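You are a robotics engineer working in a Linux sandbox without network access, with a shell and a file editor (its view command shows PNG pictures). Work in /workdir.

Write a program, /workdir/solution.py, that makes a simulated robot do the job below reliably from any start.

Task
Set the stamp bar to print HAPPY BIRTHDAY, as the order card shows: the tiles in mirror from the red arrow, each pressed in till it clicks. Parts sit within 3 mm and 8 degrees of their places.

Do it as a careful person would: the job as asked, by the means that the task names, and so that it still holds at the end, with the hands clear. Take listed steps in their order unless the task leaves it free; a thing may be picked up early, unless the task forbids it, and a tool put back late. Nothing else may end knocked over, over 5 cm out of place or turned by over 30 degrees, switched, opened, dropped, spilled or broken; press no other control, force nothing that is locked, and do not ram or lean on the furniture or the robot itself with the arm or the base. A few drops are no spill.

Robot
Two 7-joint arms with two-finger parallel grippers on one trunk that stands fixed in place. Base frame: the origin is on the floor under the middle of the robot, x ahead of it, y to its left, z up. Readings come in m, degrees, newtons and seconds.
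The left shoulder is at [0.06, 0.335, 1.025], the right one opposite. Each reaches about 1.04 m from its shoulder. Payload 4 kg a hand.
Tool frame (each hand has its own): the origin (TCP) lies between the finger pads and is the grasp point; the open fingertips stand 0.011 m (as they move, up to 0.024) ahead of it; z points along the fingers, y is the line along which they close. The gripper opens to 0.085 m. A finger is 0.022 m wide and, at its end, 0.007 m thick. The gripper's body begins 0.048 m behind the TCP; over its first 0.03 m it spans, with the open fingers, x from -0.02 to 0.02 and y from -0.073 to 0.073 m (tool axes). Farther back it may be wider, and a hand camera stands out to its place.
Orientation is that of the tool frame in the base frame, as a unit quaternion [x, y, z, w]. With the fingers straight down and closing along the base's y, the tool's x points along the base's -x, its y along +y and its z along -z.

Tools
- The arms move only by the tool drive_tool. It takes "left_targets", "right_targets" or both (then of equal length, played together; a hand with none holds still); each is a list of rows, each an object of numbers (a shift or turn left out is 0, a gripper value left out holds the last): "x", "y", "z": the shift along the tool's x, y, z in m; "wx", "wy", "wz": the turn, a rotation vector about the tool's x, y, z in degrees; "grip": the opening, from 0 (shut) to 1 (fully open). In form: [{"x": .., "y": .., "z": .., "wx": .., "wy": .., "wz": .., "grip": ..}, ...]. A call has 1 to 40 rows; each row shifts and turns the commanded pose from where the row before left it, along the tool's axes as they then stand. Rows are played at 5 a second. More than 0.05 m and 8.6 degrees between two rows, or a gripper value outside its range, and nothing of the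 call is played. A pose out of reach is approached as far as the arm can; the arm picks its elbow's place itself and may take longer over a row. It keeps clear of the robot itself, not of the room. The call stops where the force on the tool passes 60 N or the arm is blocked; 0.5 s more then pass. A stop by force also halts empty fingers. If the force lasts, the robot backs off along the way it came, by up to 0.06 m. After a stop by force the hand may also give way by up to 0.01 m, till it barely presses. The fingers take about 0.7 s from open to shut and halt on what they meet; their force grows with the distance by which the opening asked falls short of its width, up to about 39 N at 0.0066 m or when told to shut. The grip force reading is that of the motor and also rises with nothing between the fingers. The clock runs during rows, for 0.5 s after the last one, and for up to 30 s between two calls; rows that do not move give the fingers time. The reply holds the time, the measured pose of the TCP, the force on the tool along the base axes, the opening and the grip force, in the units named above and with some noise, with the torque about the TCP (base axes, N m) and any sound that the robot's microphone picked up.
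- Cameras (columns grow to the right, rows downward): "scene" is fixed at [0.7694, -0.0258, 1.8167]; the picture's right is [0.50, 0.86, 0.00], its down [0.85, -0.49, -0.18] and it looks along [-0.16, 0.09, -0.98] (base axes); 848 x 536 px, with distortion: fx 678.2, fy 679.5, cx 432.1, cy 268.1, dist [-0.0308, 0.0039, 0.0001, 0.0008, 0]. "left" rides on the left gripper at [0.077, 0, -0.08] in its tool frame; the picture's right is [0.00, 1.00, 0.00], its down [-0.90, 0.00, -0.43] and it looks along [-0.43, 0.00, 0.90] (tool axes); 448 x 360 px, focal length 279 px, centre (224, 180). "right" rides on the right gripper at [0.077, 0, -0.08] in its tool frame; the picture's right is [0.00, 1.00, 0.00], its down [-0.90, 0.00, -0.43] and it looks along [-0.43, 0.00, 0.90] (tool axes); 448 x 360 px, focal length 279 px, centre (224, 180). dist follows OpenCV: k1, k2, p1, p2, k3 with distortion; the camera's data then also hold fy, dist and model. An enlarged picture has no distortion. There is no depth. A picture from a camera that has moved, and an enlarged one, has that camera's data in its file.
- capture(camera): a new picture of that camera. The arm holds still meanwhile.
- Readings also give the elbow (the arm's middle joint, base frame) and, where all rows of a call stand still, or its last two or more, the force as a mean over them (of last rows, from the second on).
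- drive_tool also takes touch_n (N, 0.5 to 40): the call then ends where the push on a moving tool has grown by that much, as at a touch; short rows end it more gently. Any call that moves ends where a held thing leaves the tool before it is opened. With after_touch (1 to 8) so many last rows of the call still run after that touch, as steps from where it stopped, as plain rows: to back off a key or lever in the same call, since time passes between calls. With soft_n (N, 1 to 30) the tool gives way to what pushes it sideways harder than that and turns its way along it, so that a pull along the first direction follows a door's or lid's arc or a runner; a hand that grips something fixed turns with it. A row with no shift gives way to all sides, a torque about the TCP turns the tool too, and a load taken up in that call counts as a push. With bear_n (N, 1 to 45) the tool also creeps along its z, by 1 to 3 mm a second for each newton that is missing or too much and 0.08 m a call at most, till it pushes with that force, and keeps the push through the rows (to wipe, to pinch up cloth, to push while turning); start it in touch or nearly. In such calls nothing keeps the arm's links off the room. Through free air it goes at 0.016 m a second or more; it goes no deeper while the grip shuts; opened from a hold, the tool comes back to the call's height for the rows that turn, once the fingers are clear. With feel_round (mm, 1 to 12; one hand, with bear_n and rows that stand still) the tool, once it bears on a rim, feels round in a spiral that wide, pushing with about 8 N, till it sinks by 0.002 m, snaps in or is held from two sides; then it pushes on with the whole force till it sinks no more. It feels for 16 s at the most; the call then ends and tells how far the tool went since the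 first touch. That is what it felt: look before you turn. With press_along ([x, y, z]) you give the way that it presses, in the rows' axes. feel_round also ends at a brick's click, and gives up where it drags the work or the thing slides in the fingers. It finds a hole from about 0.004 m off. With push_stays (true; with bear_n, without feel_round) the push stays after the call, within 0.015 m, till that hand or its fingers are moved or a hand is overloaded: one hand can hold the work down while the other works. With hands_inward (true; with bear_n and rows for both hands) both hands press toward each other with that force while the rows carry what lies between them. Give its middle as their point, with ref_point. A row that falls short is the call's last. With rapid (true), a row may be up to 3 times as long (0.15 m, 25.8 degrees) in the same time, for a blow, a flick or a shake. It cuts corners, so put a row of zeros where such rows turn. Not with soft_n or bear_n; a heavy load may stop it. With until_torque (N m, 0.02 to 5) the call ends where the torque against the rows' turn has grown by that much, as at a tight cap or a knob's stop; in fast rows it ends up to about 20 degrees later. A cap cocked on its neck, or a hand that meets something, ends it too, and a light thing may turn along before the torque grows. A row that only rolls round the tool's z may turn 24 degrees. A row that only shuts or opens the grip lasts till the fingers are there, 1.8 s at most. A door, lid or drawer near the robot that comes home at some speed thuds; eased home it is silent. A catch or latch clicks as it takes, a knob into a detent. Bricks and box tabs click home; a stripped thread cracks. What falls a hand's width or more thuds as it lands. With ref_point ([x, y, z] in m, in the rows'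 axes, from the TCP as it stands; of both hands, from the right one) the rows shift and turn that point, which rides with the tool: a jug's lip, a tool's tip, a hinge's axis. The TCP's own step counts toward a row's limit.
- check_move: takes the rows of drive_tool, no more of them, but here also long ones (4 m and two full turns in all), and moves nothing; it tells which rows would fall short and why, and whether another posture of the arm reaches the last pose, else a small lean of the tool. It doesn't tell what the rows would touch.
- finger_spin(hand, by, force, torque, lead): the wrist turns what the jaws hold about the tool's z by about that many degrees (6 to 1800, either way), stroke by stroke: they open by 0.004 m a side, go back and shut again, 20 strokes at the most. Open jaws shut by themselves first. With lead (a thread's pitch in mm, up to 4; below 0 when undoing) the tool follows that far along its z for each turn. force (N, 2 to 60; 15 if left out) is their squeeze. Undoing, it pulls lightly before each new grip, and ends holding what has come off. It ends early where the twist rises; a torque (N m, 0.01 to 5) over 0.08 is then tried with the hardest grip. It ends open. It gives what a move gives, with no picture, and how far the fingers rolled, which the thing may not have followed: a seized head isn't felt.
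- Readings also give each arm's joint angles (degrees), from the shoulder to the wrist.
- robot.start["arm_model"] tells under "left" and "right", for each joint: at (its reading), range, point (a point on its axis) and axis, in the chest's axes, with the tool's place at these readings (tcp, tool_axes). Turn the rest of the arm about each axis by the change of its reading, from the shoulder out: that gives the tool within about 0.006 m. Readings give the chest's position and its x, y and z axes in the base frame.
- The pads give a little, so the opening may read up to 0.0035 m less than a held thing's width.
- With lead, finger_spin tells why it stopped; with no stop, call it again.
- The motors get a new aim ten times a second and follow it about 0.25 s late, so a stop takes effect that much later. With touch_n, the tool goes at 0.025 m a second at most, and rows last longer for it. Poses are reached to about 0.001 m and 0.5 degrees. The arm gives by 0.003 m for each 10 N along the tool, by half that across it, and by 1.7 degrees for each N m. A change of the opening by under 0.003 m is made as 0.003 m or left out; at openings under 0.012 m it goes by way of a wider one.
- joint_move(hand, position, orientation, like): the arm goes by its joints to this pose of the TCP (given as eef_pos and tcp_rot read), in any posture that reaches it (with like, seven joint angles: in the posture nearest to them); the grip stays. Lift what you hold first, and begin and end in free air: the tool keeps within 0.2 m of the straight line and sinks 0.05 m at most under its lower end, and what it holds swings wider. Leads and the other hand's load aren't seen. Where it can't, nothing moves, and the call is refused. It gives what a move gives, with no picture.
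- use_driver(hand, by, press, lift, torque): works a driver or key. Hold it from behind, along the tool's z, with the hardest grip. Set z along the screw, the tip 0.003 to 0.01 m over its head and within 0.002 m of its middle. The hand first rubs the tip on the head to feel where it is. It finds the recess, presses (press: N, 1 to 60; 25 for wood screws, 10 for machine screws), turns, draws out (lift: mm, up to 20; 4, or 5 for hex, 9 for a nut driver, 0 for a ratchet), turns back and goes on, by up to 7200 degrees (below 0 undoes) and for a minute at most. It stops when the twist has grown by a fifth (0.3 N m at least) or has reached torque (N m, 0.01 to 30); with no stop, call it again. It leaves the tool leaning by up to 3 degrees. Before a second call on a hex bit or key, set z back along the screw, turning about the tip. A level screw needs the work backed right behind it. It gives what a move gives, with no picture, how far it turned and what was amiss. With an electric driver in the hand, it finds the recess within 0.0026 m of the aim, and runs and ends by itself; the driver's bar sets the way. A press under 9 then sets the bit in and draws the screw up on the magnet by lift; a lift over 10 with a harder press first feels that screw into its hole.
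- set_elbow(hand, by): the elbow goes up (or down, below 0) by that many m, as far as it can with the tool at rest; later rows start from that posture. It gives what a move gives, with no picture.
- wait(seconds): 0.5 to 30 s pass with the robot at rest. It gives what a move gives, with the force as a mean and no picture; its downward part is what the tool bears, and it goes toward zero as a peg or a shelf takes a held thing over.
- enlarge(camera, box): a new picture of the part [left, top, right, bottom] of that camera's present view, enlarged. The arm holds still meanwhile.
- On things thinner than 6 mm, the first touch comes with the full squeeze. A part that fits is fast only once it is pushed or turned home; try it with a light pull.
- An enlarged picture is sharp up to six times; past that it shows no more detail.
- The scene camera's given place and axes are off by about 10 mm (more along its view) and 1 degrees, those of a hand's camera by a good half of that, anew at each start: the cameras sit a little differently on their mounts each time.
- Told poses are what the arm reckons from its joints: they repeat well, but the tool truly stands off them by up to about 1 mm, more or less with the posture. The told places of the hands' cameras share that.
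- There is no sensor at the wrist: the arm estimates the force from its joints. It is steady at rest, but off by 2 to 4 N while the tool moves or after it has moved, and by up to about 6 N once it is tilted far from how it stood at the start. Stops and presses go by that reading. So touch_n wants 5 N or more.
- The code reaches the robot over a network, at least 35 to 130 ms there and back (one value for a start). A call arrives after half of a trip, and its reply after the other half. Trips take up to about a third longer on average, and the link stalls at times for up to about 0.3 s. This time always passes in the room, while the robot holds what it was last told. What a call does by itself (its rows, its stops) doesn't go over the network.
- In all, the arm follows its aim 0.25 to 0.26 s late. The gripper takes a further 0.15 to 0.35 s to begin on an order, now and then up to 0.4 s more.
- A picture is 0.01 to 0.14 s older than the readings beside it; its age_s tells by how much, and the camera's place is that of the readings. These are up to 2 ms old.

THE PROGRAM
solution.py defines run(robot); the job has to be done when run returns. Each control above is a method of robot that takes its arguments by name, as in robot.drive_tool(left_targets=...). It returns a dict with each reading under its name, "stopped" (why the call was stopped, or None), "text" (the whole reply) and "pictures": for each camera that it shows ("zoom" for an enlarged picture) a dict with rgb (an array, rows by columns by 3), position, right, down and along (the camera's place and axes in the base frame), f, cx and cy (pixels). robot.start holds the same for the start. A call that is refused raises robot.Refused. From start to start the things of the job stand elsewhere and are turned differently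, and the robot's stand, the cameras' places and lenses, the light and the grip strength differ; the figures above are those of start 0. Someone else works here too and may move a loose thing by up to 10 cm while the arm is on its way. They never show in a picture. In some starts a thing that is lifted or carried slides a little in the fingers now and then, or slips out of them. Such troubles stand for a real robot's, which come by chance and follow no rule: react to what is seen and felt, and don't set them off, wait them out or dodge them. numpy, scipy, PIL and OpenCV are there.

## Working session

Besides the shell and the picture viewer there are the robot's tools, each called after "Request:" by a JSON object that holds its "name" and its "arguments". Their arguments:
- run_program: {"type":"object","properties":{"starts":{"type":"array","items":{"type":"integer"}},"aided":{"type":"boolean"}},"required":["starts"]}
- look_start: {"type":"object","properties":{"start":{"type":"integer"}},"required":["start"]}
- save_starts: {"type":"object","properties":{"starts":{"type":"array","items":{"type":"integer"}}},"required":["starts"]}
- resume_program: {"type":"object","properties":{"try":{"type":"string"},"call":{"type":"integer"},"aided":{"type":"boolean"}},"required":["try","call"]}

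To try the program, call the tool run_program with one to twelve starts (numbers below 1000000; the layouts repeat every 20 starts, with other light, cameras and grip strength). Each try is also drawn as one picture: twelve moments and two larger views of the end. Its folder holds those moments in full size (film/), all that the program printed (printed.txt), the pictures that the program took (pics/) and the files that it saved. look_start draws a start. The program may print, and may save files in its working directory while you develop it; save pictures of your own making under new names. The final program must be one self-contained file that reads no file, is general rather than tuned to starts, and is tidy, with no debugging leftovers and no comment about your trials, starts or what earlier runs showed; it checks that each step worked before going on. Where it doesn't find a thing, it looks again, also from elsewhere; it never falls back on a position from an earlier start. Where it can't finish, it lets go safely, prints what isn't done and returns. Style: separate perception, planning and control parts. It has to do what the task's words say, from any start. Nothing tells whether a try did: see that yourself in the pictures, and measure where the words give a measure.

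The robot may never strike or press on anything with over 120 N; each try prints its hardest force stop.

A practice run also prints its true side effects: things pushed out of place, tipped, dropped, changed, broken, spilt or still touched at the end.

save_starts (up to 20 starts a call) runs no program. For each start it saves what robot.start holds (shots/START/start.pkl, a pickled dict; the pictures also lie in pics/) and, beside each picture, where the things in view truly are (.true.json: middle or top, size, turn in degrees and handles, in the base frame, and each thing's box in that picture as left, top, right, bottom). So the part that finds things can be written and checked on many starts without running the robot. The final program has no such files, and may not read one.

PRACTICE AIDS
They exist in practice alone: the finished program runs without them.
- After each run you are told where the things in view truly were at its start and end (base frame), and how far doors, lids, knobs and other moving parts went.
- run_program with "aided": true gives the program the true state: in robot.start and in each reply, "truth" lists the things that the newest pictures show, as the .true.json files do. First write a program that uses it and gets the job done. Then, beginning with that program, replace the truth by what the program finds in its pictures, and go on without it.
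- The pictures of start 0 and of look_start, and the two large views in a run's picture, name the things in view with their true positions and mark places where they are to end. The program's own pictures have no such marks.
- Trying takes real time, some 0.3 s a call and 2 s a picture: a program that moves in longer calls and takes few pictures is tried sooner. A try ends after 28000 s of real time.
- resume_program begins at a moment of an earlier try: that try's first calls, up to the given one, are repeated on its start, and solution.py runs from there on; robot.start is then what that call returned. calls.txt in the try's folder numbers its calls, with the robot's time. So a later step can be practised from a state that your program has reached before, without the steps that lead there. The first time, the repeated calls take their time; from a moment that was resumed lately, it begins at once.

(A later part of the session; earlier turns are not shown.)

View /workdir/dev/m.png

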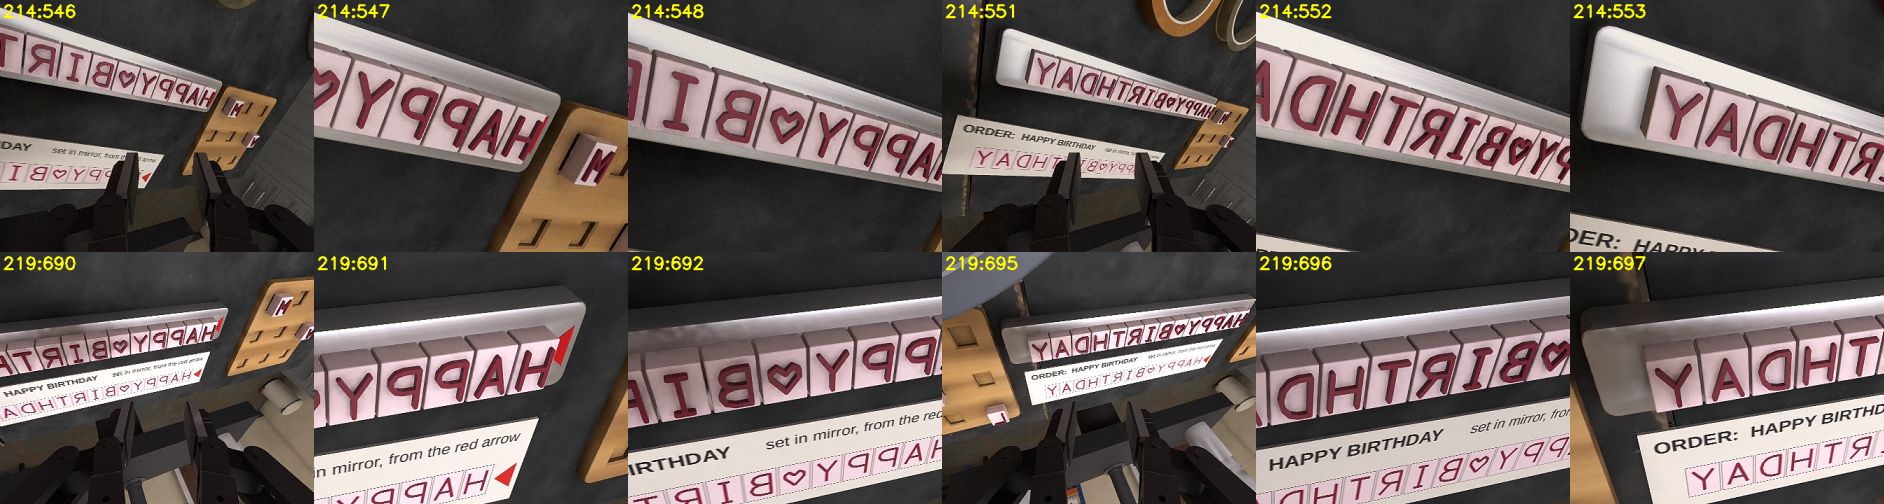

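```bash
cd /workdir && cat src/40_scout.py
```

```text
# =============================================================================
# The job: finding things
# =============================================================================

STATIONS = [(0.34, 0.40, 10), (0.34, 0.16, 10), (0.52, 0.16, 30),       # x, y and pitch of the left hand
            (0.70, 0.16, 25), (0.70, 0.40, 25), (0.52, 0.40, 30)]
CALIBRATION_LOOKS = [(180, 0.25), (100, 0.23), (270, 0.25), (330, 0.3), (30, 0.3),      # yaw and distance
                     (225, 0.3), (135, 0.3), (80, 0.3), (290, 0.32)]
AGREEING_LOOKS = 4
SECOND_LOOKS = [([-0.06, 0.0, -0.035], 0.0), ([-0.035, 0.055, -0.035], 1.0),    # shift of the tool, and its cost
                ([-0.035, -0.055, -0.035], 1.0), ([-0.06, 0.0, -0.09], 1.5),
                ([0.0, 0.0, -0.1], 4.0), ([0.03, 0.0, -0.02], 6.0)]


def overviews(scans):
    return [view for view, _ in scans if abs(view.eye[1]) < 0.3]


class Scout:
    """Takes the cameras round, and keeps what is known of the table up to date."""

    def __init__(self, arms, table):
        self.arms, self.table = arms, table
        self.outlooks = self.all_outlooks()

    # ---- the first survey

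    def survey(self):
        arms, table = self.arms, self.table
        arms.move_both([pose_of([*hand.pose[:2, 3], SURVEY_Z], hand.pose[:3, :3]) for hand in arms.hands])
        arms.rest_both(unwind=True)
        for hand in arms.hands:
            hand.place_lens()
        scans = []
        for shift in (0.0, 0.04, -0.02):
            latest = self.scan(shift)
            scans += latest
            table.cloud = with_tall_things_filled_in(merge_scans(scans, 0.012), table.z)
            table.bar = find_bar(overviews(latest), table.z - BAR_BOX[0, 2])
            if table.bar is not None and self.calibrate_both():
                break
        else:
            raise Trouble("the stamp bar is nowhere to be seen well enough")
        table.z = table.bar[2, 3] + BAR_BOX[0, 2] - 0.5 * MM
        table.cloud = with_tall_things_filled_in(merge_scans(scans, 0.005), table.z)
        for bar in [table.bar, *(find_bar([view], table.bar[2, 3]) for view in overviews(scans))]:
            if bar is not None:
                table.cloud = table.cloud[box_distance(BAR_BOX, carry(inverse(bar), table.cloud)) > 14 * MM]
        self.find_tiles(scans)

    def scan(self, shift):
        """Both hands pass over the table; returns their stereo scans, the left hand's and the right's in turn."""
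        hands, scans = self.arms.hands, []
        for x, y, pitch in STATIONS:
            triplets = [[] for _ in hands]
            for ahead, aside in ((0.0, 0.05), (0.045 if x < 0.6 else -0.045, 0.0), (0.0, 0.0)):
                self.arms.move_both([pose_of([x + ahead + shift, side * (y + aside + shift), SURVEY_Z],
                                             fingers_down(180.0, pitch)) for side in SIDES])
                for hand, views in zip(hands, triplets):
                    views.append(hand.view())
            scans += [(view, stereo_points(view, partners)) for *partners, view in triplets]
        for k, hand in enumerate(hands):
            hand.camera.learn_cast([view for view, _ in scans[k::2]])
        self.arms.rest_both()
        return scans

    def calibrate_both(self):
        """Calibrates the cameras, a second time if the hands disagree on the bar; tells whether it could."""
        try:
            for _ in range(2):
                left, right = (self.calibrate(self.arms.use(side)) for side in SIDES)
                if np.linalg.norm(left[:2, 3] - right[:2, 3]) < 3 * MM:
                    break
            return True
        except Trouble as trouble:
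            print(f"calibrating: {trouble}")
            return False
        finally:
            self.arms.rest()

    def calibrate(self, hand):
        """Finds how the hand's camera really sits, from looks at the bar and a touch on its top; returns the bar.

        If these do not agree, the bar may have been moved meanwhile: it is found anew, and all is done again.
        """
        for last_try in (False, False, True):
            sightings = self.look_round_bar(hand)
            enough = len(sightings) >= (2 if last_try else AGREEING_LOOKS)
            top = self.touch_bar(hand, sightings) if enough else None
            if top is not None or (enough and last_try):
                self.table.bar = fit_mount(hand.camera, sightings, self.table.bar, top)
                return self.table.bar
            hand.camera.mount = np.eye(4)
            self.find_bar_again(hand)
        raise Trouble(f"the {hand.name} camera does not see the bar well enough")

    def look_round_bar(self, hand):
        """Sightings of the bar from several sides that agree, once the camera's mount and the bar are fitted to them."""
        bar, sightings = self.table.bar, []
        for yaw, distance in CALIBRATION_LOOKS:
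            with contextlib.suppress(Trouble):
                self.arms.look_at(hand, carry(bar, SLOT_X[3:11, None] * X), [hand.side * yaw], distance)
                if sighting := sight_bar(hand.view(), bar):
                    sightings = agreeing(hand.camera, sightings + [sighting], bar)
                    bar = fit_mount(hand.camera, sightings, bar)
            if len(sightings) == AGREEING_LOOKS:
                break
        self.table.bar = bar
        return sightings

    def touch_bar(self, hand, sightings):
        """A point of the bar's top, felt with the fingertips on its two rails. Adds a close sighting."""
        bar, width, obstacles = self.table.bar, 2.0 * TILE_BODY[1, 1], Obstacles(self.table)
        tools = [bar @ pose_of([x, 0.0, FINGERTIP], fingers_down(yaw)) for x in SLOT_X[2:-2] for yaw in (0.0, 180.0)]
        tool = min(tools, key=lambda tool: effort(hand.side, tool) + np.linalg.norm(tool[:3, 3] - bar[:3, 3])
                   + abs(posture(hand.side, tool)[3] - hand.roll) / 300.0
                   + crowding(hand.side, [backed(tool, 0.025)], width, obstacles))
        self.arms.travel(hand, backed(tool, 0.025), opening=width, then=[tool])
        pose, found, share = fit_bar([hand.view()], bar)
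        if share < 0.72 or gap_between(pose, bar)[0] > 6 * MM:
            return None
        sightings += found
        touched = hand.feel_toward(backed(tool, -0.02), 6.0)
        top = carry(hand.pose, FINGERTIP * Z)
        hand.move(backed(tool, READY))
        return top if touched else None

    def find_tiles(self, scans):
        """Goes back to where the scans were taken, for a closer look at each raised pink spot."""
        hands, table, looked = self.arms.hands, self.table, np.zeros((0, 3))
        for pair in reversed(list(zip(scans[::2], scans[1::2]))):
            spots = [table.unexplained(pink_spots(view, table.z)) for view, _ in pair]
            spots = [np.reshape([spot for spot in own if not table.shows_flat(spot)], (-1, 3)) for own in spots]
            spots = [own[(np.linalg.norm(own[:, None] - looked, axis=2) < 0.03).sum(axis=1) < 2] for own in spots]
            if any(map(len, spots)):
                self.arms.move_both([view.told @ inverse(hand.lens) for hand, (view, _) in zip(hands, pair)])
                for hand, own in zip(hands, spots):
                    for place, _, tiles in self.read_spots(hand, own):
                        looked = np.vstack([looked, place])
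                        for tile in tiles:
                            if table.tile_at(tile.middle) or not table.shows_flat(tile.middle):
                                table.note_tile(tile)
        self.arms.rest_both()

    # ---- looking again

    def read_spots(self, hand, spots):
        """Enlarges the spots one by one: (place, view, the tiles in it that are news)."""
        table, left = self.table, self.table.unexplained(spots)
        while len(left):
            place = left[np.linalg.norm(left - left[0], axis=1) < 0.03].mean(axis=0)
            view = hand.zoom_on(place, 0.10)
            yield place, view, [tile for tile in tiles_in(view, table.z) if table.is_news(tile)]
            left = table.unexplained(left[1:][np.linalg.norm(left[1:] - place, axis=1) > 0.025])

    def look_over(self, place, yaws, distance=0.27):
        """Notes the tiles round a place, as seen at one of the yaws (of the left hand; the right's in mirror).

        The card's print can pass for tiles in one view, so what is new has to show in a second view too.
        """
        table, busy = self.table, self.arms.busy
        place = np.append(place[:2], table.z + 0.015)
        hand = self.arms.use(busy.side if busy and busy.side * place[1] > -0.1 else np.copysign(1.0, place[1]))
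        self.arms.look_at(hand, [place], [hand.side * yaw for yaw in yaws], distance)
        spots = np.vstack([place, pink_spots(hand.view(), table.z)])
        news = [entry for entry in self.read_spots(hand, spots[np.linalg.norm(spots - place, axis=1) < 0.17]) if entry[2]]
        if news:
            self.arms.step_aside(hand, np.mean([spot for spot, _, _ in news], axis=0))
        for _, view, guesses in news:
            if guesses := [tile for tile in guesses if table.is_news(tile)]:
                second = hand.zoom_on(np.mean([tile.middle for tile in guesses], axis=0), 0.10)
                for tile in triangulated([view, second], guesses, table.z):
                    table.note_tile(tile)

    def all_outlooks(self):
        """Places all over the table with the yaws to look at them from, round after round."""
        for yaws in itertools.cycle([(0, 20, 340), (100, 80), (270, 250), (180, 200)]):
            for k, y in enumerate((0.48, 0.28, 0.09, -0.09, -0.28, -0.48)):
                for x in (0.38, 0.58, 0.78)[::(-1) ** k]:
                    yield np.array([x, y]), yaws

    def search(self, found, places, looks):
        """Looks round the places from all sides, then further afield, until found() or for so many looks."""
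        nearby = [(place, yaws) for place in places for yaws in ((180, 160, 200), (0, 30, 330), (90, 110), (270, 250))]
        for place, yaws in itertools.islice(itertools.chain(nearby, self.outlooks), looks):
            try:
                self.look_over(place, yaws)
            except Trouble:
                continue
            if found():
                return True
        return False

    def examine(self, hand, tile, grasp):
        """Looks at the tile from two sides, ending ready to take it; returns it as it is now known."""
        table, obstacles = self.table, Obstacles(self.table)
        ready = backed(tile.pose @ grasp.tool, READY)
        asides = [(ready @ pose_of(shift), cost) for shift, cost in SECOND_LOOKS]
        aside, _ = min(asides, key=lambda entry: entry[1] + strain(hand.side, entry[0])
                       + crowding(hand.side, [entry[0]], grasp.opening, obstacles)
                       + blindness(entry[0], tile.middle, obstacles))
        self.arms.travel(hand, aside, grasp.opening, obstacles=obstacles)
        first = hand.zoom_on(tile.middle, 0.095)
        guesses = tiles_in(first, table.z)
        self.arms.travel(hand, ready, then=[tile.pose @ grasp.tool], obstacles=obstacles)
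        second = hand.zoom_on(tile.middle, 0.085)
        found = triangulated([first, second], guesses, table.z)
        if not any(np.linalg.norm(t.middle - tile.middle) < 0.016 for t in found):
            found = triangulated([first, second], found + [tile] + tiles_in(second, table.z), table.z)
        table.forget(tile)
        for other in found:
            table.note_tile(other)
        seen = table.tile_at(tile.middle)
        if seen is None:
            table.phantoms.append(tile)
            raise Trouble("the tile is not where it was", tile.middle)
        return seen

    def follow_bar(self, view, confirm=False):
        """Corrects the bar's pose by a close view; tells whether the bar is about where it was."""
        table = self.table
        for along in (0.0, -5 * MM, 5 * MM):
            pose, found, share = fit_bar([view], table.bar @ pose_of(along * X), table.filled, slack=LEVEL_SLACK)
            if share > 0.72 and (not confirm or bar_confirmed(view, pose, table.filled, found)):
                table.bar = pose
                return True
        return False

    def find_bar_again(self, hand, held=None):
        """Finds the bar after it has been moved."""
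        table = self.table
        for yaw in (180, 100, 270, 20):
            try:
                self.arms.look_at(hand, carry(table.bar, SLOT_X[3:8, None] * X), [hand.side * yaw], 0.33, held)
            except Trouble:
                continue
            wide = hand.view()
            if held:
                wide.hide_tile(hand.pose @ inverse(held.tool))
            bar = self.bar_by_letters(hand, wide) if table.filled else find_bar([wide], table.bar[2, 3])
            if bar is not None:
                table.bar = bar
                table.tiles = [t for t in table.tiles if not any(table.sits_in(t, slot) for slot in table.filled)]
                return
        raise Trouble("the stamp bar is not where it was")

    def bar_by_letters(self, hand, wide):
        table = self.table
        spots, first = pink_spots(wide, table.z + 0.014), table.seat(min(table.filled))[:3, 3]
        spots = spots[np.argsort(np.linalg.norm(spots - first, axis=1))]
        for _ in range(8):
            if not len(spots):
                break
            close = hand.zoom_on(spots[0], 0.11)
            bar = bar_from_tiles(wide, close, tiles_in(close, table.z + 0.012), table.filled, table.bar[2, 3])
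            if bar is not None:
                return bar
            spots = spots[np.linalg.norm(spots - spots[0], axis=1) > 0.035]
        return None

    def proofread(self):
        """For each filled slot, how far its tile stands over its seat; None where the right letter is not seen."""
        table, heights = self.table, dict.fromkeys(self.table.filled)
        for yaws in ((180, 160, 200), (90, 270), (0, 30, 330)):
            for group in np.array_split(np.arange(len(TEXT)), 2):
                slots = [slot for slot in group if slot in heights and heights[slot] is None]
                if slots:
                    heights.update(self.read_slots(slots, yaws))
        return heights

    def read_slots(self, slots, yaws):
        table, heights = self.table, {}
        middle = np.mean([table.seat(slot)[:3, 3] for slot in slots], axis=0)
        hand = self.arms.busy or self.arms.use(np.copysign(1.0, middle[1]))
        try:
            self.arms.look_at(hand, [middle], [hand.side * yaw for yaw in yaws], 0.2, slant=50.0)
            if not self.follow_bar(hand.view(), confirm=True):
                self.find_bar_again(hand)
                return heights
        except Trouble:
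            return heights
        for some in np.array_split(slots, -(-len(slots) // 4)):
            view = hand.zoom_on(np.mean([table.seat(slot)[:3, 3] for slot in some], axis=0), 0.11)
            self.follow_bar(view)
            heights.update({int(slot): height_in_slot(view, table.seat(slot), TEXT[slot]) for slot in some})
        return heights
```

```bash
cd /workdir && cat src/41_setter.py
```

```text
# =============================================================================
# The job: setting the tiles
# =============================================================================

OVER_SLOT = 0.024                              # from here a tile's foot clears the tiles already set
THROUGH_MOUTH = 4.2 * MM                       # a tile that is lower than this over its seat has entered the slot
SUSPECT, PROUD = 0.6 * MM, 1.7 * MM            # one that is higher than these may not have clicked, or has not
AIMS = np.array([0.0, -1.2, 1.2, 0.0, -2.4, 2.4]) * MM      # along the bar, for one try after another
TRIES_PER_SLOT, ROUNDS = 7, 5
PATIENCE = 5000.0                              # seconds after which no new try is begun


def name_of(slot):
    return f"slot {slot + 1} ({TEXT[slot]})"


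class Setter:
    """Takes each tile to its slot and presses it home."""

    def __init__(self, robot):
        self.table = Table()
        self.arms = Arms(robot, self.table)
        self.scout = Scout(self.arms, self.table)
        self.tile = self.held = None           # the tile in the busy hand, and how it is held
        self.barred = []                       # (side, tool pose) where a hand has failed
        self.stops = {}                        # by slot, where its tile has been set down on the way
        self.lost_at = []                      # places where a tile went missing and has not turned up
        self.pops_seen_to = 0

    # ---- the whole line

    def set_line(self):
        self.scout.survey()
        for round_ in range(ROUNDS):
            for slot in range(len(TEXT)):
                self.fill(slot, looks=18 if round_ == 0 else 36)
            self.attempt("reading the line over", self.check_line)
            self.table.phantoms.clear()
            if (not self.missing() and self.pops() == self.pops_seen_to) or self.out_of_time():
                return

    def missing(self):
        return [slot for slot in range(len(TEXT)) if slot not in self.table.filled]

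    def pops(self):
        return sum(hand.pops for hand in self.arms.hands)

    def out_of_time(self):
        return max(hand.clock for hand in self.arms.hands) > PATIENCE

    def fill(self, slot, looks):
        """Works on one slot until it is filled or there is nothing more to try; looks limits a search."""
        for _ in range(TRIES_PER_SLOT):
            if (slot in self.table.filled or self.out_of_time()
                    or self.attempt(name_of(slot), self.advance, slot, looks) is False):
                return

    def attempt(self, name, step, *arguments):
        """The result of a step; if it fails, None, once things are in order again."""
        try:
            return step(*arguments)
        except Exception as trouble:
            print(f"{name}: {trouble}")
            if step != self.recover:
                self.attempt("putting things in order", self.recover, getattr(trouble, "place", None))
        return None

    def check_line(self):
        """Reads the set line over. A tile that stands high is pressed again; all are, if one was heard to come loose."""
        loosened, self.pops_seen_to = self.pops() > self.pops_seen_to, self.pops()
        for slot, height in sorted(self.scout.proofread().items()):
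            if height is None:
                self.table.doubt(slot)
            elif loosened or height > SUSPECT:
                self.attempt(f"pressing {name_of(slot)} again", self.press_home, slot)
            self.fill(slot, looks=18)

    def advance(self, slot, looks):
        """Brings a tile for the slot one step on; False if there is none to go for."""
        table, letter = self.table, TEXT[slot]
        if self.held is not None:
            raise Trouble("a tile is still in hand")
        if not np.isfinite(self.planner(None, slot).setting_cost()):
            return self.make_room(slot)

        def candidates():
            return [tile for tile in table.tiles if tile.letter == letter] or table.doubtful_tiles()

        if not candidates() and not self.scout.search(candidates, self.lost_at[::-1], looks + 4 * len(self.lost_at)):
            return False
        tiles = candidates()
        plans = ((plan, tile) for tile in tiles if (plan := self.plan(tile, slot)))
        plan, tile = min(plans if tiles[0].letter == letter else itertools.islice(plans, 1), default=(None, None),
                         key=lambda entry: entry[0].cost - 100.0 * table.sits_in(entry[1], slot))
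        if plan is None:
            return False
        with self.barring(plan.side, tile.pose @ plan.grasp.tool):
            tile = self.scout.examine(self.arms.use(plan.side), tile, plan.grasp)
        if table.sits_in(tile, slot):
            table.adopt(tile, slot)
            self.press_home(slot)
        elif tile.letter in (letter, None) and (plan := self.plan(tile, slot, stay=1.5)):
            with self.barring(plan.side, tile.pose @ plan.grasp.tool):
                self.pick_up(self.arms.use(plan.side), tile, plan.grasp)
            self.deliver(self.arms.busy, plan.goal, slot if tile.letter else None)
        return True

    def plan(self, tile, slot, stay=0.4):
        """stay is what it is worth to go on with the hand that is busy."""
        planner = self.planner(tile, slot if tile.letter == TEXT[slot] else None)
        return planner.plan({hand.side: (hand.pose, stay * (hand is not self.arms.busy)) for hand in self.arms.hands})

    def planner(self, tile, slot):
        return Planner(self.table, tile, slot, self.barred, self.stops.get(slot, [])[-4:])

    @contextlib.contextmanager
    def barring(self, side, tool):
        """If the step fails, later plans keep away from that pose."""
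        try:
            yield
        except Trouble:
            self.barred.append((side, tool))
            raise

    def make_room(self, slot):
        """Moves the bar away from whatever keeps the hands from the slot; False if it cannot be moved."""
        table, move = self.table, bar_move(self.table, slot)
        if move is None:
            return False
        side, grasp, shift = move
        hand = self.arms.use(side)
        self.scout.find_bar_again(hand)
        tool = table.bar @ grasp.tool
        self.arms.travel(hand, backed(tool, READY), grasp.opening, then=[tool])
        self.close_on(hand, tool, grasp, None)
        hand.follow([shifted(tool, 4 * MM * Z), *leg(hand.pose, shifted(tool, shift + 4 * MM * Z))], touch_n=15.0)
        hand.feel_toward(shifted(hand.pose, -8 * MM * Z), 6.0)
        table.bar = shifted(table.bar, (hand.pose - tool)[:3, 3] * [1.0, 1.0, 0.0])
        hand.let_go(grasp.opening)
        self.scout.find_bar_again(hand)
        return True

    # ---- taking a tile

    def pick_up(self, hand, tile, grasp):
        tool = tile.pose @ grasp.tool
        distance, angle = gap_between(hand.pose, backed(tool, READY))
        if distance > 0.02 or angle > 15.0:
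            self.arms.travel(hand, backed(tool, READY), grasp.opening, then=[tool])
            view = hand.zoom_on(tile.middle, 0.085)
            seen = settle_tile([view], tile.pose, tile.letter, slack=(0.5 * MM,) * 3 + (0.01,) * 3)
            if seen is None or np.linalg.norm(seen.middle - tile.middle) > 4 * MM:
                self.table.forget(tile)
                raise Trouble("the tile is not where it was", tile.middle)
            tile.pose, tool = seen.pose, shifted(tool, seen.middle - tile.middle)
        hand.move(backed(tool, 0.6 * READY), opening=grasp.opening)
        self.table.forget(tile)
        self.close_on(hand, tool, grasp, tile.middle)
        tool = inverse(tile.pose) @ hand.pose
        self.tile, self.held = tile, replace(grasp, tool=centred(tool) if grasp.square else tool)
        hand.follow(list(approach(hand.pose)[3:]))
        self.check_hold(hand)

    def close_on(self, hand, tool, grasp, place):
        """Feels its way in to the tool pose and grips; if that fails, the place is to be looked at again."""
        touched = hand.feel_toward(tool, 10.0)
        arrived = gap_between(hand.pose, tool)[0] < (3 * MM if touched else 5 * MM)
        if arrived:
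            hand.grip(0.0)
        if not arrived or not grasp.holds_at(hand.opening):
            what = f"shut to {hand.opening / MM:.1f} mm" if arrived else "met something on their way down"
            hand.let_go(max(grasp.opening, hand.opening + 4 * MM * arrived))
            raise Trouble(f"the fingers {what}", place)

    def check_hold(self, hand):
        if hand.opening < TILE_BODY[1, 0]:
            raise Trouble("the tile has left the fingers")

    def look_in_hand(self, hand):
        """Corrects how the tile is held by a look at it; tells whether it has slid much."""
        self.check_hold(hand)
        if not self.held.square:
            return False
        view = hand.zoom_on(carry(hand.pose @ inverse(self.held.tool), TILE_MIDDLE), 0.06)
        seen = grasp_seen(view, hand.pose, self.held.tool, self.tile.letter)
        if seen is None:
            return False
        distance, angle = gap_between(inverse(seen), inverse(self.held.tool))
        self.held = replace(self.held, tool=seen)
        return distance > 1.5 * MM or angle > 5.0

    def look_at_slot(self, hand, slot, confirm):
        view = hand.zoom_on(carry(self.table.seat(slot), -SEATED_Z * Z) + 0.02 * hand.pose[:3, 0], 0.13)
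        view.hide_tile(hand.pose @ inverse(self.held.tool))
        return self.scout.follow_bar(view, confirm)

    # ---- putting it in its place

    def deliver(self, hand, goal, slot):
        """Takes the held tile to the goal, or to the best one that is left if that will not do."""
        just_found = False
        for tries in range(8):
            if goal is None:
                plan = self.planner(self.tile, slot).plan_held(hand.side, self.held)
                if plan is None:
                    break
                goal = plan.goal
            if self.hover_over(hand, goal):
                if goal.slot is None:
                    if self.put_down(hand, goal):
                        self.stops.setdefault(slot, []).append(goal.pose[:3, 3])
                        return
                elif not self.look_at_slot(hand, goal.slot, confirm=not just_found):
                    self.scout.find_bar_again(hand, self.held)
                    just_found = True
                elif self.seat(hand, goal, by_sight=tries < 3):
                    return
                else:
                    just_found = False
            goal = None
        raise Trouble("there is no place for the tile in hand")

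    def hover_over(self, hand, goal):
        """Carries the tile to just over the goal; tells whether it got there, held as before."""
        tool = goal.place(self.table) @ self.held.tool
        try:
            self.arms.travel(hand, hovering(tool, goal.slot is not None), held=self.held, then=[tool])
        except Trouble:
            self.check_hold(hand)
            self.barred.append((hand.side, tool))
            return False
        return not self.look_in_hand(hand)

    def seat(self, hand, goal, by_sight):
        """Works the tile into its slot, presses it and lets go.

        Between two set tiles the pads would lever those loose, so there the pressing is left for later.
        Returns False if the tile has slid in the fingers first or, going by sight, if the slot is not seen below it.
        """
        table, slot, heard = self.table, goal.slot, hand.clicks
        hemmed_in = {slot - 1, slot + 1} <= table.filled
        for aim in AIMS:
            hand.move(shifted(goal.place(table) @ self.held.tool, OVER_SLOT * Z))
            if self.look_in_hand(hand) or (not self.look_at_slot(hand, slot, confirm=False) and by_sight):
                return False
            tool = shifted(goal.place(table) @ self.held.tool, aim * table.bar[:3, 0])
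            hand.follow(wriggle(tool), touch_n=13.0)
            self.check_hold(hand)
            if hand.clicks == heard and hand.pose[2, 3] - tool[2, 3] < THROUGH_MOUTH and not hemmed_in:
                hand.press()
            if hand.clicks > heard or hand.pose[2, 3] - tool[2, 3] < (THROUGH_MOUTH if hemmed_in else 3.0 * MM):
                break
            hand.follow([shifted(hand.pose, 0.016 * Z)])
        else:
            self.barred.append((hand.side, tool))
            raise Trouble("the tile does not go into its slot")
        tile = self.release(hand)
        if hand.clicks > heard:
            table.filled.add(slot)
            self.scout.follow_bar(hand.zoom_on(tile.middle + 0.015 * hand.pose[:3, 0], 0.10))
        else:
            table.note_tile(tile)
        return True

    def put_down(self, hand, goal):
        """Lets go of the tile once it is felt to stand on the table; tells whether it did."""
        tool = goal.pose @ self.held.tool
        hand.move(shifted(tool, OVER_SLOT * Z))
        touched = hand.feel_toward(shifted(tool, -8 * MM * Z), 6.0)
        self.check_hold(hand)
        if not touched or hand.pose[2, 3] - tool[2, 3] > 6 * MM:
            self.table.bad_spots.append(goal.pose[:3, 3])
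            hand.follow([shifted(hand.pose, HOVER * Z)])
            return False
        self.table.note_tile(self.release(hand))
        return True

    def release(self, hand):
        """Lets go of the held tile and backs off; returns the tile as it was left."""
        tile = Tile(hand.pose @ inverse(self.held.tool), self.tile.letter, self.tile.quality, checked=True)
        opening, self.tile, self.held = self.held.opening, None, None
        hand.let_go(opening)
        return tile

    def press_home(self, slot):
        """Presses the tile in the slot with the shut fingers. One that is home already gives no click."""
        table, obstacles = self.table, Obstacles(self.table, with_bar=False)

        def cost(hand, tool):
            return (effort(hand.side, tool) + gap_between(tool, hand.pose)[1] / 300.0 + 3.0 * (hand is not self.arms.busy)
                    + crowding(hand.side, [tool], 0.0, obstacles))

        tools = [table.seat(slot) @ pose_of((FINGERTIP + 5 * MM) * Z, fingers_down(yaw)) for yaw in range(0, 360, 90)]
        hand, tool = min(itertools.product(self.arms.hands, tools), key=lambda choice: cost(*choice))
        try:
            self.arms.travel(self.arms.use(hand.side), backed(tool, 0.015), opening=0.0, then=[tool])
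            hand.feel_toward(backed(tool, -6 * MM), 6.0)
            clicked = hand.press()
            hand.move(backed(tool, 0.02), opening=0.0)
            hand.grip(0.04)
            view = hand.zoom_on(table.seat(slot)[:3, 3], 0.11)
            height = height_in_slot(view, table.seat(slot), TEXT[slot]) if self.scout.follow_bar(view) else None
            if not clicked and height is not None and height > PROUD:
                raise Trouble("the tile does not click")
        except Trouble:
            table.doubt(slot)
            raise

    # ---- when something has gone wrong

    def recover(self, place):
        """Leaves the hand empty and finds out how things lie now."""
        hand = self.arms.busy
        if self.held is not None:
            place = self.empty_hand(hand)
        if place is not None:
            count = len(self.table.tiles)
            if not self.scout.search(lambda: len(self.table.tiles) > count, [place], 2):
                self.lost_at.append(place)

    def empty_hand(self, hand):
        """Sets the held tile down; returns where to look for it if it may not be where it was meant to go."""
        if hand.opening > TILE_BODY[1, 0]:
            try:
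                return self.deliver(hand, None, None)
            except Trouble as trouble:
                print(f"setting the tile aside: {trouble}")
        if hand.opening > TILE_BODY[1, 0]:
            hand.feel_toward(shifted(hand.pose, (self.table.z + 0.02 - hand.pose[2, 3]) * Z), 6.0)
        return self.release(hand).middle

    def stand_clear(self):
        if self.held is not None:
            self.empty_hand(self.arms.busy)
        self.arms.rest()


def run(robot):
    setter = Setter(robot)
    for step in (setter.set_line, setter.stand_clear):
        try:
            step()
        except Exception as trouble:
            print(f"Gave up: {trouble}")
    missing = ", ".join(map(name_of, setter.missing()))
    print(f"Not done: {missing}" if missing else "The bar is set: every tile has been pressed home.")
```

```bash
cd /workdir && for r in 219 228; do echo == $r; grep -n -B12 -A6 "FIND BAR AGAIN" runs/031_start$r/log.txt | cut -c1-170 | head -60; done
```

```text
== 219
1-[123]  looked round left 4 71
2:[128]  FIND BAR AGAIN
3-[154]  looked round left 4 89
4-[161]   # 93 6.0 ['stopped in row 1 (left hand) touch']
5-[163]  calibrated left [0.5894 0.0536 0.7788] [0.02 0.08]
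6-[189]  looked round right 4 108
7-[196]   # 112 6.0 ['stopped in row 1 (right hand) touch']
8-[197]  calibrated right [0.5906 0.0538 0.7798] [0.03 0.08]
9-[343] SURVEY call 153 real 1427 cpu 212 bar [0.5906 0.0538 0.7798] 90 17 A:1.17[0.701 0.416 0.771]y47t1 A:1.16[0.673 0.272 0.772]y-31t1 B:1.13[0.642 0.163 0.773]y-61t2 
10-[343]  lens [-3.4  0.3  6.6] mount [ -1.8   1.1 -20.6] [ 0.08  0.07 -0.05] [ 0.0257 -0.0009]
11-[343]  lens [ 0.  -0.1 -0.7] mount [-1.5  1.4 -7.7] [-0.18 -0.01  0.35] [ 0.0503 -0.0448]
12-[343] ADVANCE 0 H call 153
13-[343]  plan H:1.15[0.511 0.173 0.773]y174t1 side 1 cost 5.2 slot [ 3.6  0.  19. ] p10 w27 tilt 11/10 cpu 2.0
14-[359]  examined H:1.12[0.511 0.172 0.772]y173t1 call 159
15-[359]  plan H:1.12[0.511 0.172 0.772]y173t1 side 1 cost 3.6 slot [-3.6  0.  17. ] p-10 w27 tilt 11/10 cpu 1.1
16-[367]  picked [-3.9 -0.  16.7] p-11 w27 0.0269
17-[371]   in hand 169 [-3.9  0.1 16.7] p-11 w0
18-[371]   bar 170 NOT SEEN
19:[371]  FIND BAR AGAIN
20-[382]   in hand 176 [-3.8  0.3 16.8] p-11 w0
21-[382]   bar 177 [ 0.7  1.1 -0. ]
22-[384]   in hand 179 [-3.8  0.5 16.8] p-11 w0
23-[384]   bar 180 [-0.1  0.1 -0. ]
24-[388]   wriggle 181 [0.1 0.9 3. ] clicks 0
25-[391]   press 182 [-0.1  0.2  1.5] clicks 0
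== 228
1-[121]  looked round left 4 71
2:[125]  FIND BAR AGAIN
3-[152]  looked round left 4 89
4-[158]   # 93 6.0 ['stopped in row 1 (left hand) touch']
5-[160]  calibrated left [ 0.4685 -0.0478  0.78  ] [0.01 0.12]
6-[185]  looked round right 4 108
7-[192]   # 112 6.0 ['stopped in row 1 (right hand) touch']
8-[193]  calibrated right [ 0.4674 -0.0483  0.7793] [-0.01 -0.08]
--
217-[1144]   in hand 589 [-3.  -0.1 18. ] p17 w0
218-[1146]   in hand 592 [-3.  -0.1 18. ] p17 w0
219-[1146]   bar 593 [ 0.2 -0.1  0. ]
220-[1147]   in hand 595 [-3.  -0.1 18. ] p17 w0
221-[1147]   bar 596 [-0.2 -0.   0. ]
222-[1152]   wriggle 597 [0.5 0.2 2. ] clicks 6
223-[1154]   press 598 [0.2 0.7 0.3] clicks 6
224-[1156]   # 599 40.0 ['heard: snap', 'stopped in row 2 (right hand) touch']
225-[1156]   press 599 [ 0.9 -0.7 -1.9] clicks 7
226-[1158]   bar 602 [ 1.1 -0.6 -0. ]
227-[1158] ADVANCE 13 Y call 602
228-[1158]  MOVE BAR [ 0.4679 -0.047   0.7795] -96 (1.0, array([0.0108, 0.    , 0.0115]), array([-0.02,  0.  ,  0.  ])) cpu 7
229:[1170]  FIND BAR AGAIN
230-[1186]   press 613 None clicks 6
231-[1187]   # 614 6.0 ['stopped in row 1 (left hand) touch']
232:[1190]  FIND BAR AGAIN
233-[1193]  MOVED BAR True [ 0.4494 -0.0478  0.7806] -96 call 620
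234-[1193] ADVANCE 13 Y call 620
235-[1193]  plan Y:1.13[ 0.514 -0.473  0.771]y-2t1 side -1 cost 14.1 PARK [ 0.512 -0.144] [-2.2  0.  14.9] p-20 w27 tilt 21/20 cpu 4.1
236-[1211]  examined Y:1.09[ 0.515 -0.473  0.771]y-2t1 call 628
237-[1211]  plan Y:1.09[ 0.515 -0.473  0.771]y-2t1 side -1 cost 13.4 PARK [ 0.512 -0.144] [-2.2  0.  14.9] p-20 w27 tilt 21/20 cpu 4.2
238-[1221]  picked [-1.7 -0.  15.9] p-20 w27 0.0267
```

```bash
cd /workdir && cat src/00_head.py src/10_views.py
```

```text
"""Set the stamp bar to print HAPPY BIRTHDAY.

The hand cameras survey the table and are calibrated on the bar's slots. Each
tile is then found, read, gripped by its ends, lined up over its slot by eye and
pressed home. A tile that lies on its side, or that the hand cannot take straight
to its slot, is first set down on a free spot and taken again.

Poses are 4x4 matrices in the base frame; lengths are in m and angles in degrees.
"""
import contextlib
import copy
import functools
import itertools
from dataclasses import dataclass, field, replace

import cv2
import numpy as np
from scipy import ndimage
from scipy.linalg import block_diag
from scipy.optimize import least_squares
from scipy.spatial import ConvexHull, cKDTree
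from scipy.spatial.transform import Rotation

# =============================================================================
# The parts
# =============================================================================

MM = 0.001
X, Y, Z = np.eye(3)
HEART = "*"
TEXT = "HAPPY" + HEART + "BIRTHDAY"
TABLE_Z = 0.76                                 # nominal; measured from the bar
WORK_AREA = np.array([[0.20, -0.66], [0.93, 0.66]])

# Tile frame: origin in the middle of the face under the letter, z out of that
# face, y toward the letter's top. Boxes are (low corner, high corner).
TILE_BODY = np.array([[-10.0, -13.5, -13.0], [10.0, 13.5, 0.0]]) * MM
TILE_FOOT = np.array([[-7.0, -9.0, -20.0], [7.0, 9.0, -13.0]]) * MM
TILE_RELIEF = np.array([[-7.4, -10.4, 0.0], [7.4, 10.4, 2.0]]) * MM
TILE_MIDDLE = np.array([0.0, 0.0, -9.0]) * MM
EDGE_RADIUS = 0.7 * MM
STROKE_RADIUS = 1.1 * MM

# Letters as seen on a tile (in mirror): polylines x0, y0, x1, y1, ... in mm.
STEM = [6.25, -9.2, 6.25, 9.2]
GLYPHS = {
    "A": [[-6.25, -9.2, 0, 9.2, 6.25, -9.2], [-4.2, -3.4, 4.2, -3.4]],
    "B": [STEM + [0.3, 9.2, -3.3, 7.8, -4.7, 4.8, -3.3, 1.7, 0.3, 0.4],
          [6.25, 0.4, -0.3, 0.4, -4.3, -1, -5.9, -4.4, -4.3, -7.8, -0.3, -9.2, 6.25, -9.2]],
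    "D": [STEM + [1.2, 9.2, -2.3, 8, -5, 4.6, -6, 0, -5, -4.6, -2.3, -8, 1.2, -9.2, 6.25, -9.2]],
    "E": [[-6.25, -9.2] + STEM + [-6.25, 9.2], [6.25, 0, -3.7, 0]],
    "H": [STEM, [-6.25, -9.2, -6.25, 9.2], [-6.25, 0, 6.25, 0]],
    "I": [[0, -9.2, 0, 9.2], [-3.4, 9.2, 3.4, 9.2], [-3.4, -9.2, 3.4, -9.2]],
    "L": [[-6.25, -9.2] + STEM],
    "M": [STEM + [0, -1.8, -6.25, 9.2, -6.25, -9.2]],
    "P": [STEM + [0, 9.2, -3.6, 8.2, -5.7, 5.7, -5.7, 2.6, -3.6, 0.1, 0, -0.9, 6.25, -0.9]],
    "R": [STEM + [0, 9.2, -3.4, 8.2, -5.5, 5.9, -5.5, 3.1, -3.4, 0.8, 0, -0.2, 6.25, -0.2],
          [0, -0.2, -6.25, -9.2]],
    "T": [[0, -9.2, 0, 9.2], [-6.25, 9.2, 6.25, 9.2]],
    "V": [[-6.25, 9.2, 0, -9.2, 6.25, 9.2]],
    "Y": [[-6.25, 9.2, 0, 0, 6.25, 9.2], [0, 0, 0, -9.2]],
    HEART: [[0, -6.6, -6.1, 1, -6.1, 4.4, -3.4, 6.3, 0, 2.9, 3.4, 6.3, 6.1, 4.4, 6.1, 1, 0, -6.6]],
}
HALF_TURN_ALIKE = "HI"

# Bar frame: origin in the middle of its top, x toward the red arrow, z up. A tile
# that is set right has the same axes.
BAR_BOX = np.array([[-172.5, -23.0, -19.0], [172.5, 23.0, 0.0]]) * MM
SLOT_PITCH = 21.5 * MM
SLOT_X = SLOT_PITCH * ((len(TEXT) - 1) / 2.0 - np.arange(len(TEXT)))
SLOT_MOUTH = np.array([17.4, 21.4]) * MM
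ARROW_SPOTS = np.array([[x, y, 0.0] for x in (160.0, 164.0) for y in (-2.0, 2.0)]) * MM
SEATED_Z = 13.0 * MM                           # tile origin over the bar's top, when home

# The hands
HANDS = ("left", "right")
SIDES = (1.0, -1.0)
FULL_OPENING = 0.085
FINGERTIP = 0.0235                             # ahead of the TCP, at a tile's width
FINGER_TINT = np.array([0.02, 0.01])           # log red/green and blue/green of their backs
LENS_PLACE = np.array([0.077, 0.0, -0.08])     # of a hand's camera, in the tool's frame
PICTURE = np.array([448.0, 360.0])
WHOLE = (0.0, 0.0, *PICTURE)


# =============================================================================
# Geometry
# =============================================================================

def unit(v):
    return v / np.maximum(np.linalg.norm(v, axis=-1, keepdims=True), 1e-12)


def pose_of(position=(0.0, 0.0, 0.0), axes=np.eye(3)):
    pose = np.eye(4)
    pose[:3, :3] = axes
    pose[:3, 3] = position
    return pose


def rotation(vector):
    """Matrix of a rotation vector in radians."""
    return cv2.Rodrigues(np.asarray(vector, float))[0]


def rotation_vector(axes):
    return Rotation.from_matrix(axes).as_rotvec()


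def about(axis, degrees):
    return rotation(np.radians(degrees) * axis)


def inverse(pose):
    return pose_of(-pose[:3, :3].T @ pose[:3, 3], pose[:3, :3].T)


def carry(pose, points):
    """Points given in the frame of a pose, in the frame that the pose is given in."""
    return points @ pose[:3, :3].T + pose[:3, 3]


def shifted(pose, shift):
    return pose_of(pose[:3, 3] + shift, pose[:3, :3])


def nudged(pose, step):
    """The pose after a shift (step[:3]) and a turn (step[3:], radians) along its own axes."""
    return pose @ pose_of(step[:3], rotation(step[3:]))


def angle_between(a, b):
    return np.degrees(np.arccos(np.clip(unit(a) @ unit(b), -1.0, 1.0)))


def gap_between(a, b):
    """Distance and angle from one pose to another."""
    cosine = (np.trace(a[:3, :3].T @ b[:3, :3]) - 1.0) / 2.0
    return np.linalg.norm(a[:3, 3] - b[:3, 3]), np.degrees(np.arccos(np.clip(cosine, -1.0, 1.0)))


def fingers_down(yaw=0.0, pitch=0.0):
    """Tool axes. At yaw 0 the camera is on the robot's side; pitch turns it to look back."""
    return about(Z, yaw) @ np.diag([-1.0, 1.0, -1.0]) @ about(Y, pitch)


def corners(box):
    return np.array(list(itertools.product(*box.T)))


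def grown(box, margin):
    return box + np.array([[-1.0], [1.0]]) * margin


def box_distance(box, points):
    """Signed distance of points to a box."""
    excess = np.maximum(box[0] - points, points - box[1])
    return np.linalg.norm(np.maximum(excess, 0.0), axis=-1) + np.minimum(excess.max(axis=-1), 0.0)


def hidden_by(box, points, eye):
    """Which of the points the box hides from the eye."""
    ray = eye - points
    ray = np.where(np.abs(ray) < 1e-9, 1e-9, ray)
    a, b = (box[0] - points) / ray, (box[1] - points) / ray
    enter, leave = np.minimum(a, b).max(axis=1), np.maximum(a, b).min(axis=1)
    return (enter < leave) & (leave > 0.0) & (enter < 1.0)


# =============================================================================
# Perception: pictures and edge fitting
# =============================================================================

@dataclass
class Camera:
    """What has been learnt about one hand camera."""
    mount: np.ndarray = field(default_factory=lambda: np.eye(4))    # true pose in the told one
    cast: np.ndarray = field(default_factory=lambda: np.zeros(2))   # log red/green, blue/green of grey

    def learn_cast(self, views):
        """Takes the cast from the light grey backs of the open fingers, which all wide views show."""
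        fingers = cv2.blur(np.median([view.rgb for view in views], axis=0), (3, 3))[clear_of_fingers() == 0]
        logs = np.log(fingers[fingers[:, 1] >= np.percentile(fingers[:, 1], 90)] + 12.0)
        self.cast = np.median(logs[:, [0, 2]] - logs[:, [1]], axis=0) - FINGER_TINT


class View:
    """One undistorted picture and the place it was taken from."""

    def __init__(self, picture, camera):
        axes = np.column_stack([picture["right"], picture["down"], picture["along"]])
        self.told = pose_of(picture["position"], Rotation.from_matrix(axes).as_matrix())
        self.camera = camera
        self.rgb = np.asarray(picture["rgb"])
        self.f = float(picture["f"])
        self.centre = np.array([picture["cx"], picture["cy"]]) - 0.5
        self.size = np.array(self.rgb.shape[1::-1])
        self.blockers = []                     # (pose, box) of things known to be in the way

    @property
    def pose(self):
        return self.told @ self.camera.mount

    @property
    def eye(self):
        return self.pose[:3, 3]

    def moved(self, shift):
        other = copy.copy(self)
        other.told = shifted(self.told, shift)
        return other

    def hide_tile(self, pose):
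        self.blockers += [(pose, grown(box, MM)) for box in (TILE_BODY, TILE_FOOT, TILE_RELIEF)]

    def colour(self):
        return cv2.GaussianBlur(self.rgb.astype(np.float32), (0, 0), 0.9)

    def tints(self, colour):
        """Log red/green and blue/green of colours, free of the camera's cast."""
        logs, unburnt = np.log(colour + 12.0), np.clip((255.0 - colour[..., 1]) / 55.0, 0.0, 1.0)
        return (logs[..., 0] - logs[..., 1] - float(self.camera.cast[0]) * unburnt,
                logs[..., 2] - logs[..., 1] - float(self.camera.cast[1]) * unburnt)

    def pinkness(self, colour):
        """Above 0 for pink and red; 0 or less for grey, wood, blue and green."""
        red, blue = self.tints(colour)
        return np.minimum(np.minimum(red, red + 1.5 * blue), 2.0 * red - 1.2 * blue)

    def glare(self):
        """The brightness from which a thing outshines the rest of the picture, and may have lost its colour."""
        most, top = np.percentile(self.colour[..., 1], (75.0, 99.9))
        return max(1.3 * most, 0.88 * top)

    def pale_pink(self, colour):
        """Whether colours may be a tile's body: in any light, next to wood, or burnt out."""
        red, blue = self.tints(colour)
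        bleached = (colour[..., 1] > self.glare) & (red < 0.15) & (red > -0.25) & (np.abs(blue) < 0.15)
        pink = (red > 0.015) & (red < 0.5) & (red + blue > 0.0) & (blue < red + 0.1)
        return pink | bleached | (colour.min(axis=-1) > 225)

    def project(self, points):
        local = carry(inverse(self.pose), points)
        return local[..., :2] / np.maximum(local[..., 2:], 1e-3) * self.f + self.centre

    def shows(self, pixels, border=1.0):
        return ((pixels >= border) & (pixels <= self.size - 1 - border)).all(axis=-1)

    def unblocked(self, points):
        free = np.ones(len(points), bool)
        for pose, box in self.blockers:
            back = inverse(pose)
            free &= ~hidden_by(box, carry(back, points), carry(back, self.eye))
        return free

    def at_height(self, pixels, z):
        """Where the rays through the pixels meet a level plane."""
        flat = (np.asarray(pixels, float) - self.centre) / self.f
        rays = np.concatenate([flat, np.ones(flat.shape[:-1] + (1,))], axis=-1) @ self.pose[:3, :3].T
        return self.eye + rays * ((z - self.eye[2]) / np.minimum(rays[..., 2:], -1e-3))

    def sample(self, pixels):
        grid = np.asarray(pixels, np.float32).reshape(len(pixels), -1, 2)
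        values = cv2.remap(self.colour, grid, None, cv2.INTER_LINEAR, borderMode=cv2.BORDER_REPLICATE)
        return values.reshape(pixels.shape[:-1] + (3,))

    def homography(self, plane):
        """Takes (x, y, 1) on the z = 0 plane of a pose to pixels."""
        local = inverse(self.pose) @ plane
        lens = np.array([[self.f, 0, self.centre[0]], [0, self.f, self.centre[1]], [0, 0, 1]])
        return lens @ local[:3, [0, 1, 3]]

    def flatten(self, image, plane, low, step, shape):
        """The image as it lies on a plane: columns along x, rows along y, from the point low."""
        grid = np.array([[step, 0, low[0]], [0, step, low[1]], [0, 0, 1]])
        return cv2.warpPerspective(image, self.homography(plane) @ grid, tuple(shape),
                                   flags=cv2.INTER_LINEAR | cv2.WARP_INVERSE_MAP)


@functools.cache
def clear_of_fingers():
    """The part of a wide picture that the open fingers leave free."""
    mask = np.ones(PICTURE[::-1].astype(int), np.uint8)
    finger = np.array([[86, 216], [126, 216], [126, 280], [76, 360], [0, 360], [0, 280]])
    for outline in (finger, finger * [-1, 1] + [448, 0]):
        cv2.fillPoly(mask, [outline.astype(np.int32)], 0)
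    return mask


DARK_INSIDE, OUTLINE, CREASE = range(3)


@dataclass
class Edges:
    """Points on a thing's visible edges, each with the way out across its edge."""
    points: np.ndarray
    across: np.ndarray
    kind: np.ndarray

    @classmethod
    def seen_from(cls, eye, points, along, outward, kind):
        across = unit(np.cross(along, eye - points))
        across *= np.where(np.sum(across * outward, axis=1) < 0, -1.0, 1.0)[:, None]
        return cls(points, across, np.broadcast_to(kind, len(points)))

    @classmethod
    def joined(cls, parts):
        return cls(*(np.concatenate(column) for column in zip(*((p.points, p.across, p.kind) for p in parts))))

    def only(self, keep):
        return Edges(self.points[keep], self.across[keep], self.kind[keep])

    def moved(self, pose):
        return Edges(carry(pose, self.points), self.across @ pose[:3, :3].T, self.kind)


@dataclass
class Matches:
    """Edge points of a thing, each with the plane through the camera that it was seen in."""
    view: View
    points: np.ndarray
    planes: np.ndarray
    weights: np.ndarray
    kind: np.ndarray
    rise: np.ndarray            # 1 where the picture gets brighter outward, -1 where darker
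    pixel: float = MM           # size of a pixel at the thing
    bleed: float = 0.0          # how far bright parts spread into dark ones

    def misses(self, pose):
        local = carry(inverse(self.view.pose) @ pose, self.points)
        return np.sum(local * self.planes, axis=1) - self.rise * self.bleed


def match_edges(view, model, pose, reach):
    """Looks across each edge of the model, up to reach either way, for its like in the picture."""
    edges = model(carry(inverse(pose), view.eye))
    world = edges.moved(pose)
    pixels = view.project(world.points)
    keep = view.shows(pixels, 2.0) & view.unblocked(world.points)
    edges, world, pixels = edges.only(keep), world.only(keep), pixels[keep]
    if len(pixels) == 0:
        return Matches(view, edges.points, edges.points, np.zeros(0), edges.kind, np.zeros(0))
    per_mm = view.project(world.points + MM * world.across) - pixels
    scale = np.median(np.linalg.norm(per_mm, axis=1))
    normals = unit(per_mm)
    span = max(reach / MM * scale, 1.6)
    step = max(0.7, span / 12.0)
    count = int(np.ceil(span / step)) + 2
    offsets = np.arange(-count, count + 1) * step
    colour = view.sample(pixels[:, None] + normals[:, None] * offsets[None, :, None])
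    level = colour[..., 1].mean(axis=1, keepdims=True) + 25.0
    slope = (colour[:, 2:] - colour[:, :-2]) / (2.0 * min(step, 1.2) * level[..., None])
    green, less_pink = slope[..., 1], np.maximum(slope[..., 1] - slope[..., 0], 0.0)
    kind = edges.kind[:, None]
    response = np.where(kind == DARK_INSIDE, np.maximum(green, 0.0),
                        np.abs(green) + np.where(kind == OUTLINE, less_pink, 0.0))
    left, middle, right = response[:, :-2], response[:, 1:-1], response[:, 2:]
    nearness = np.exp(-0.5 * (offsets[2:-2] / (0.7 * span)) ** 2)
    merit = np.where((middle > left) & (middle >= right), middle / (middle + 0.05) * nearness, 0.0)
    rows, best = np.arange(len(pixels)), merit.argmax(axis=1)
    a, b, c = left[rows, best], middle[rows, best], right[rows, best]
    offset = offsets[2:-2][best] + 0.5 * step * np.clip((c - a) / np.maximum(2 * b - a - c, 1e-9), -1, 1)
    weights = np.where(merit[rows, best] > 0, b ** 2 / (b ** 2 + 0.02 ** 2), 0.0)
    target = (pixels + normals * offset[:, None] - view.centre) / view.f
    planes = unit(np.column_stack([normals, -np.sum(normals * target, axis=1)]))
    rise = np.tanh(green[rows, best + 1] / 0.1)
    return Matches(view, edges.points, planes, weights, edges.kind, rise, MM / scale)


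def fit_pose(views, model, pose, reaches, slack=(0.03, 0.03, 0.03, 0.5, 0.5, 0.5), slack_axes=np.eye(3)):
    """Pulls a model's pose onto the edges in the views; returns it with the last matches.

    slack tells how far the pose may plausibly move, along and about slack_axes (given in its own frame).
    """
    prior, axes = pose, block_diag(slack_axes, slack_axes)
    stiffness = axes @ np.diag((0.6 * MM / np.asarray(slack)) ** 2) @ axes.T
    for reach in reaches:
        found = [match_edges(view, model, pose, reach * MM) for view in views]
        for tolerance in (0.5 * reach * MM, 0.25 * reach * MM):
            back = inverse(pose) @ prior
            normal = block_diag(stiffness, 10.0 * np.eye(len(found)))
            pull = normal @ np.concatenate([back[:3, 3], cv2.Rodrigues(back[:3, :3])[0][:, 0],
                                            [0.4 * m.pixel - m.bleed for m in found]])
            for k, m in enumerate(found):
                planes = m.planes @ (m.view.pose[:3, :3].T @ pose[:3, :3])
                rows = np.hstack([planes, np.cross(m.points, planes), -np.outer(m.rise, np.eye(len(found))[k])])
                misses = m.misses(pose)
                weights = m.weights / (1.0 + (misses / max(tolerance, 1.2 * m.pixel)) ** 2) ** 2
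                normal += rows.T @ (rows * weights[:, None])
                pull -= rows.T @ (weights * misses)
            step = np.linalg.solve(normal, pull)
            pose = nudged(pose, step[:6])
            for m, change in zip(found, step[6:]):
                m.bleed = np.clip(m.bleed + change, -0.5 * m.pixel, 1.5 * m.pixel)
    return pose, found


def support(found, pose, kinds, tolerance=0.45 * MM):
    """Share of the expected edge points of these kinds that the pictures bear out, and their number."""
    hits = np.concatenate([
        (m.weights * np.exp(-(m.misses(pose) / max(tolerance, m.pixel)) ** 4))[np.isin(m.kind, kinds)] for m in found])
    return (hits.mean() if len(hits) else 0.0), len(hits)


def polygon_samples(outline, spacing, inset):
    """Points along an anticlockwise outline in z = 0, with the ways along and out of it."""
    points, along = [], []
    for a, b in zip(outline, np.roll(outline, -1, axis=0)):
        length = np.linalg.norm(b - a)
        for s in np.linspace(inset, length - inset, max(2, round(length / spacing))):
            points.append([*(a + (b - a) * s / length), 0.0])
            along.append([*((b - a) / length), 0.0])
    return np.array(points), np.array(along), np.cross(along, Z)


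def rectangle(half):
    return np.array([[1, -1], [1, 1], [-1, 1], [-1, -1]]) * np.asarray(half)
```

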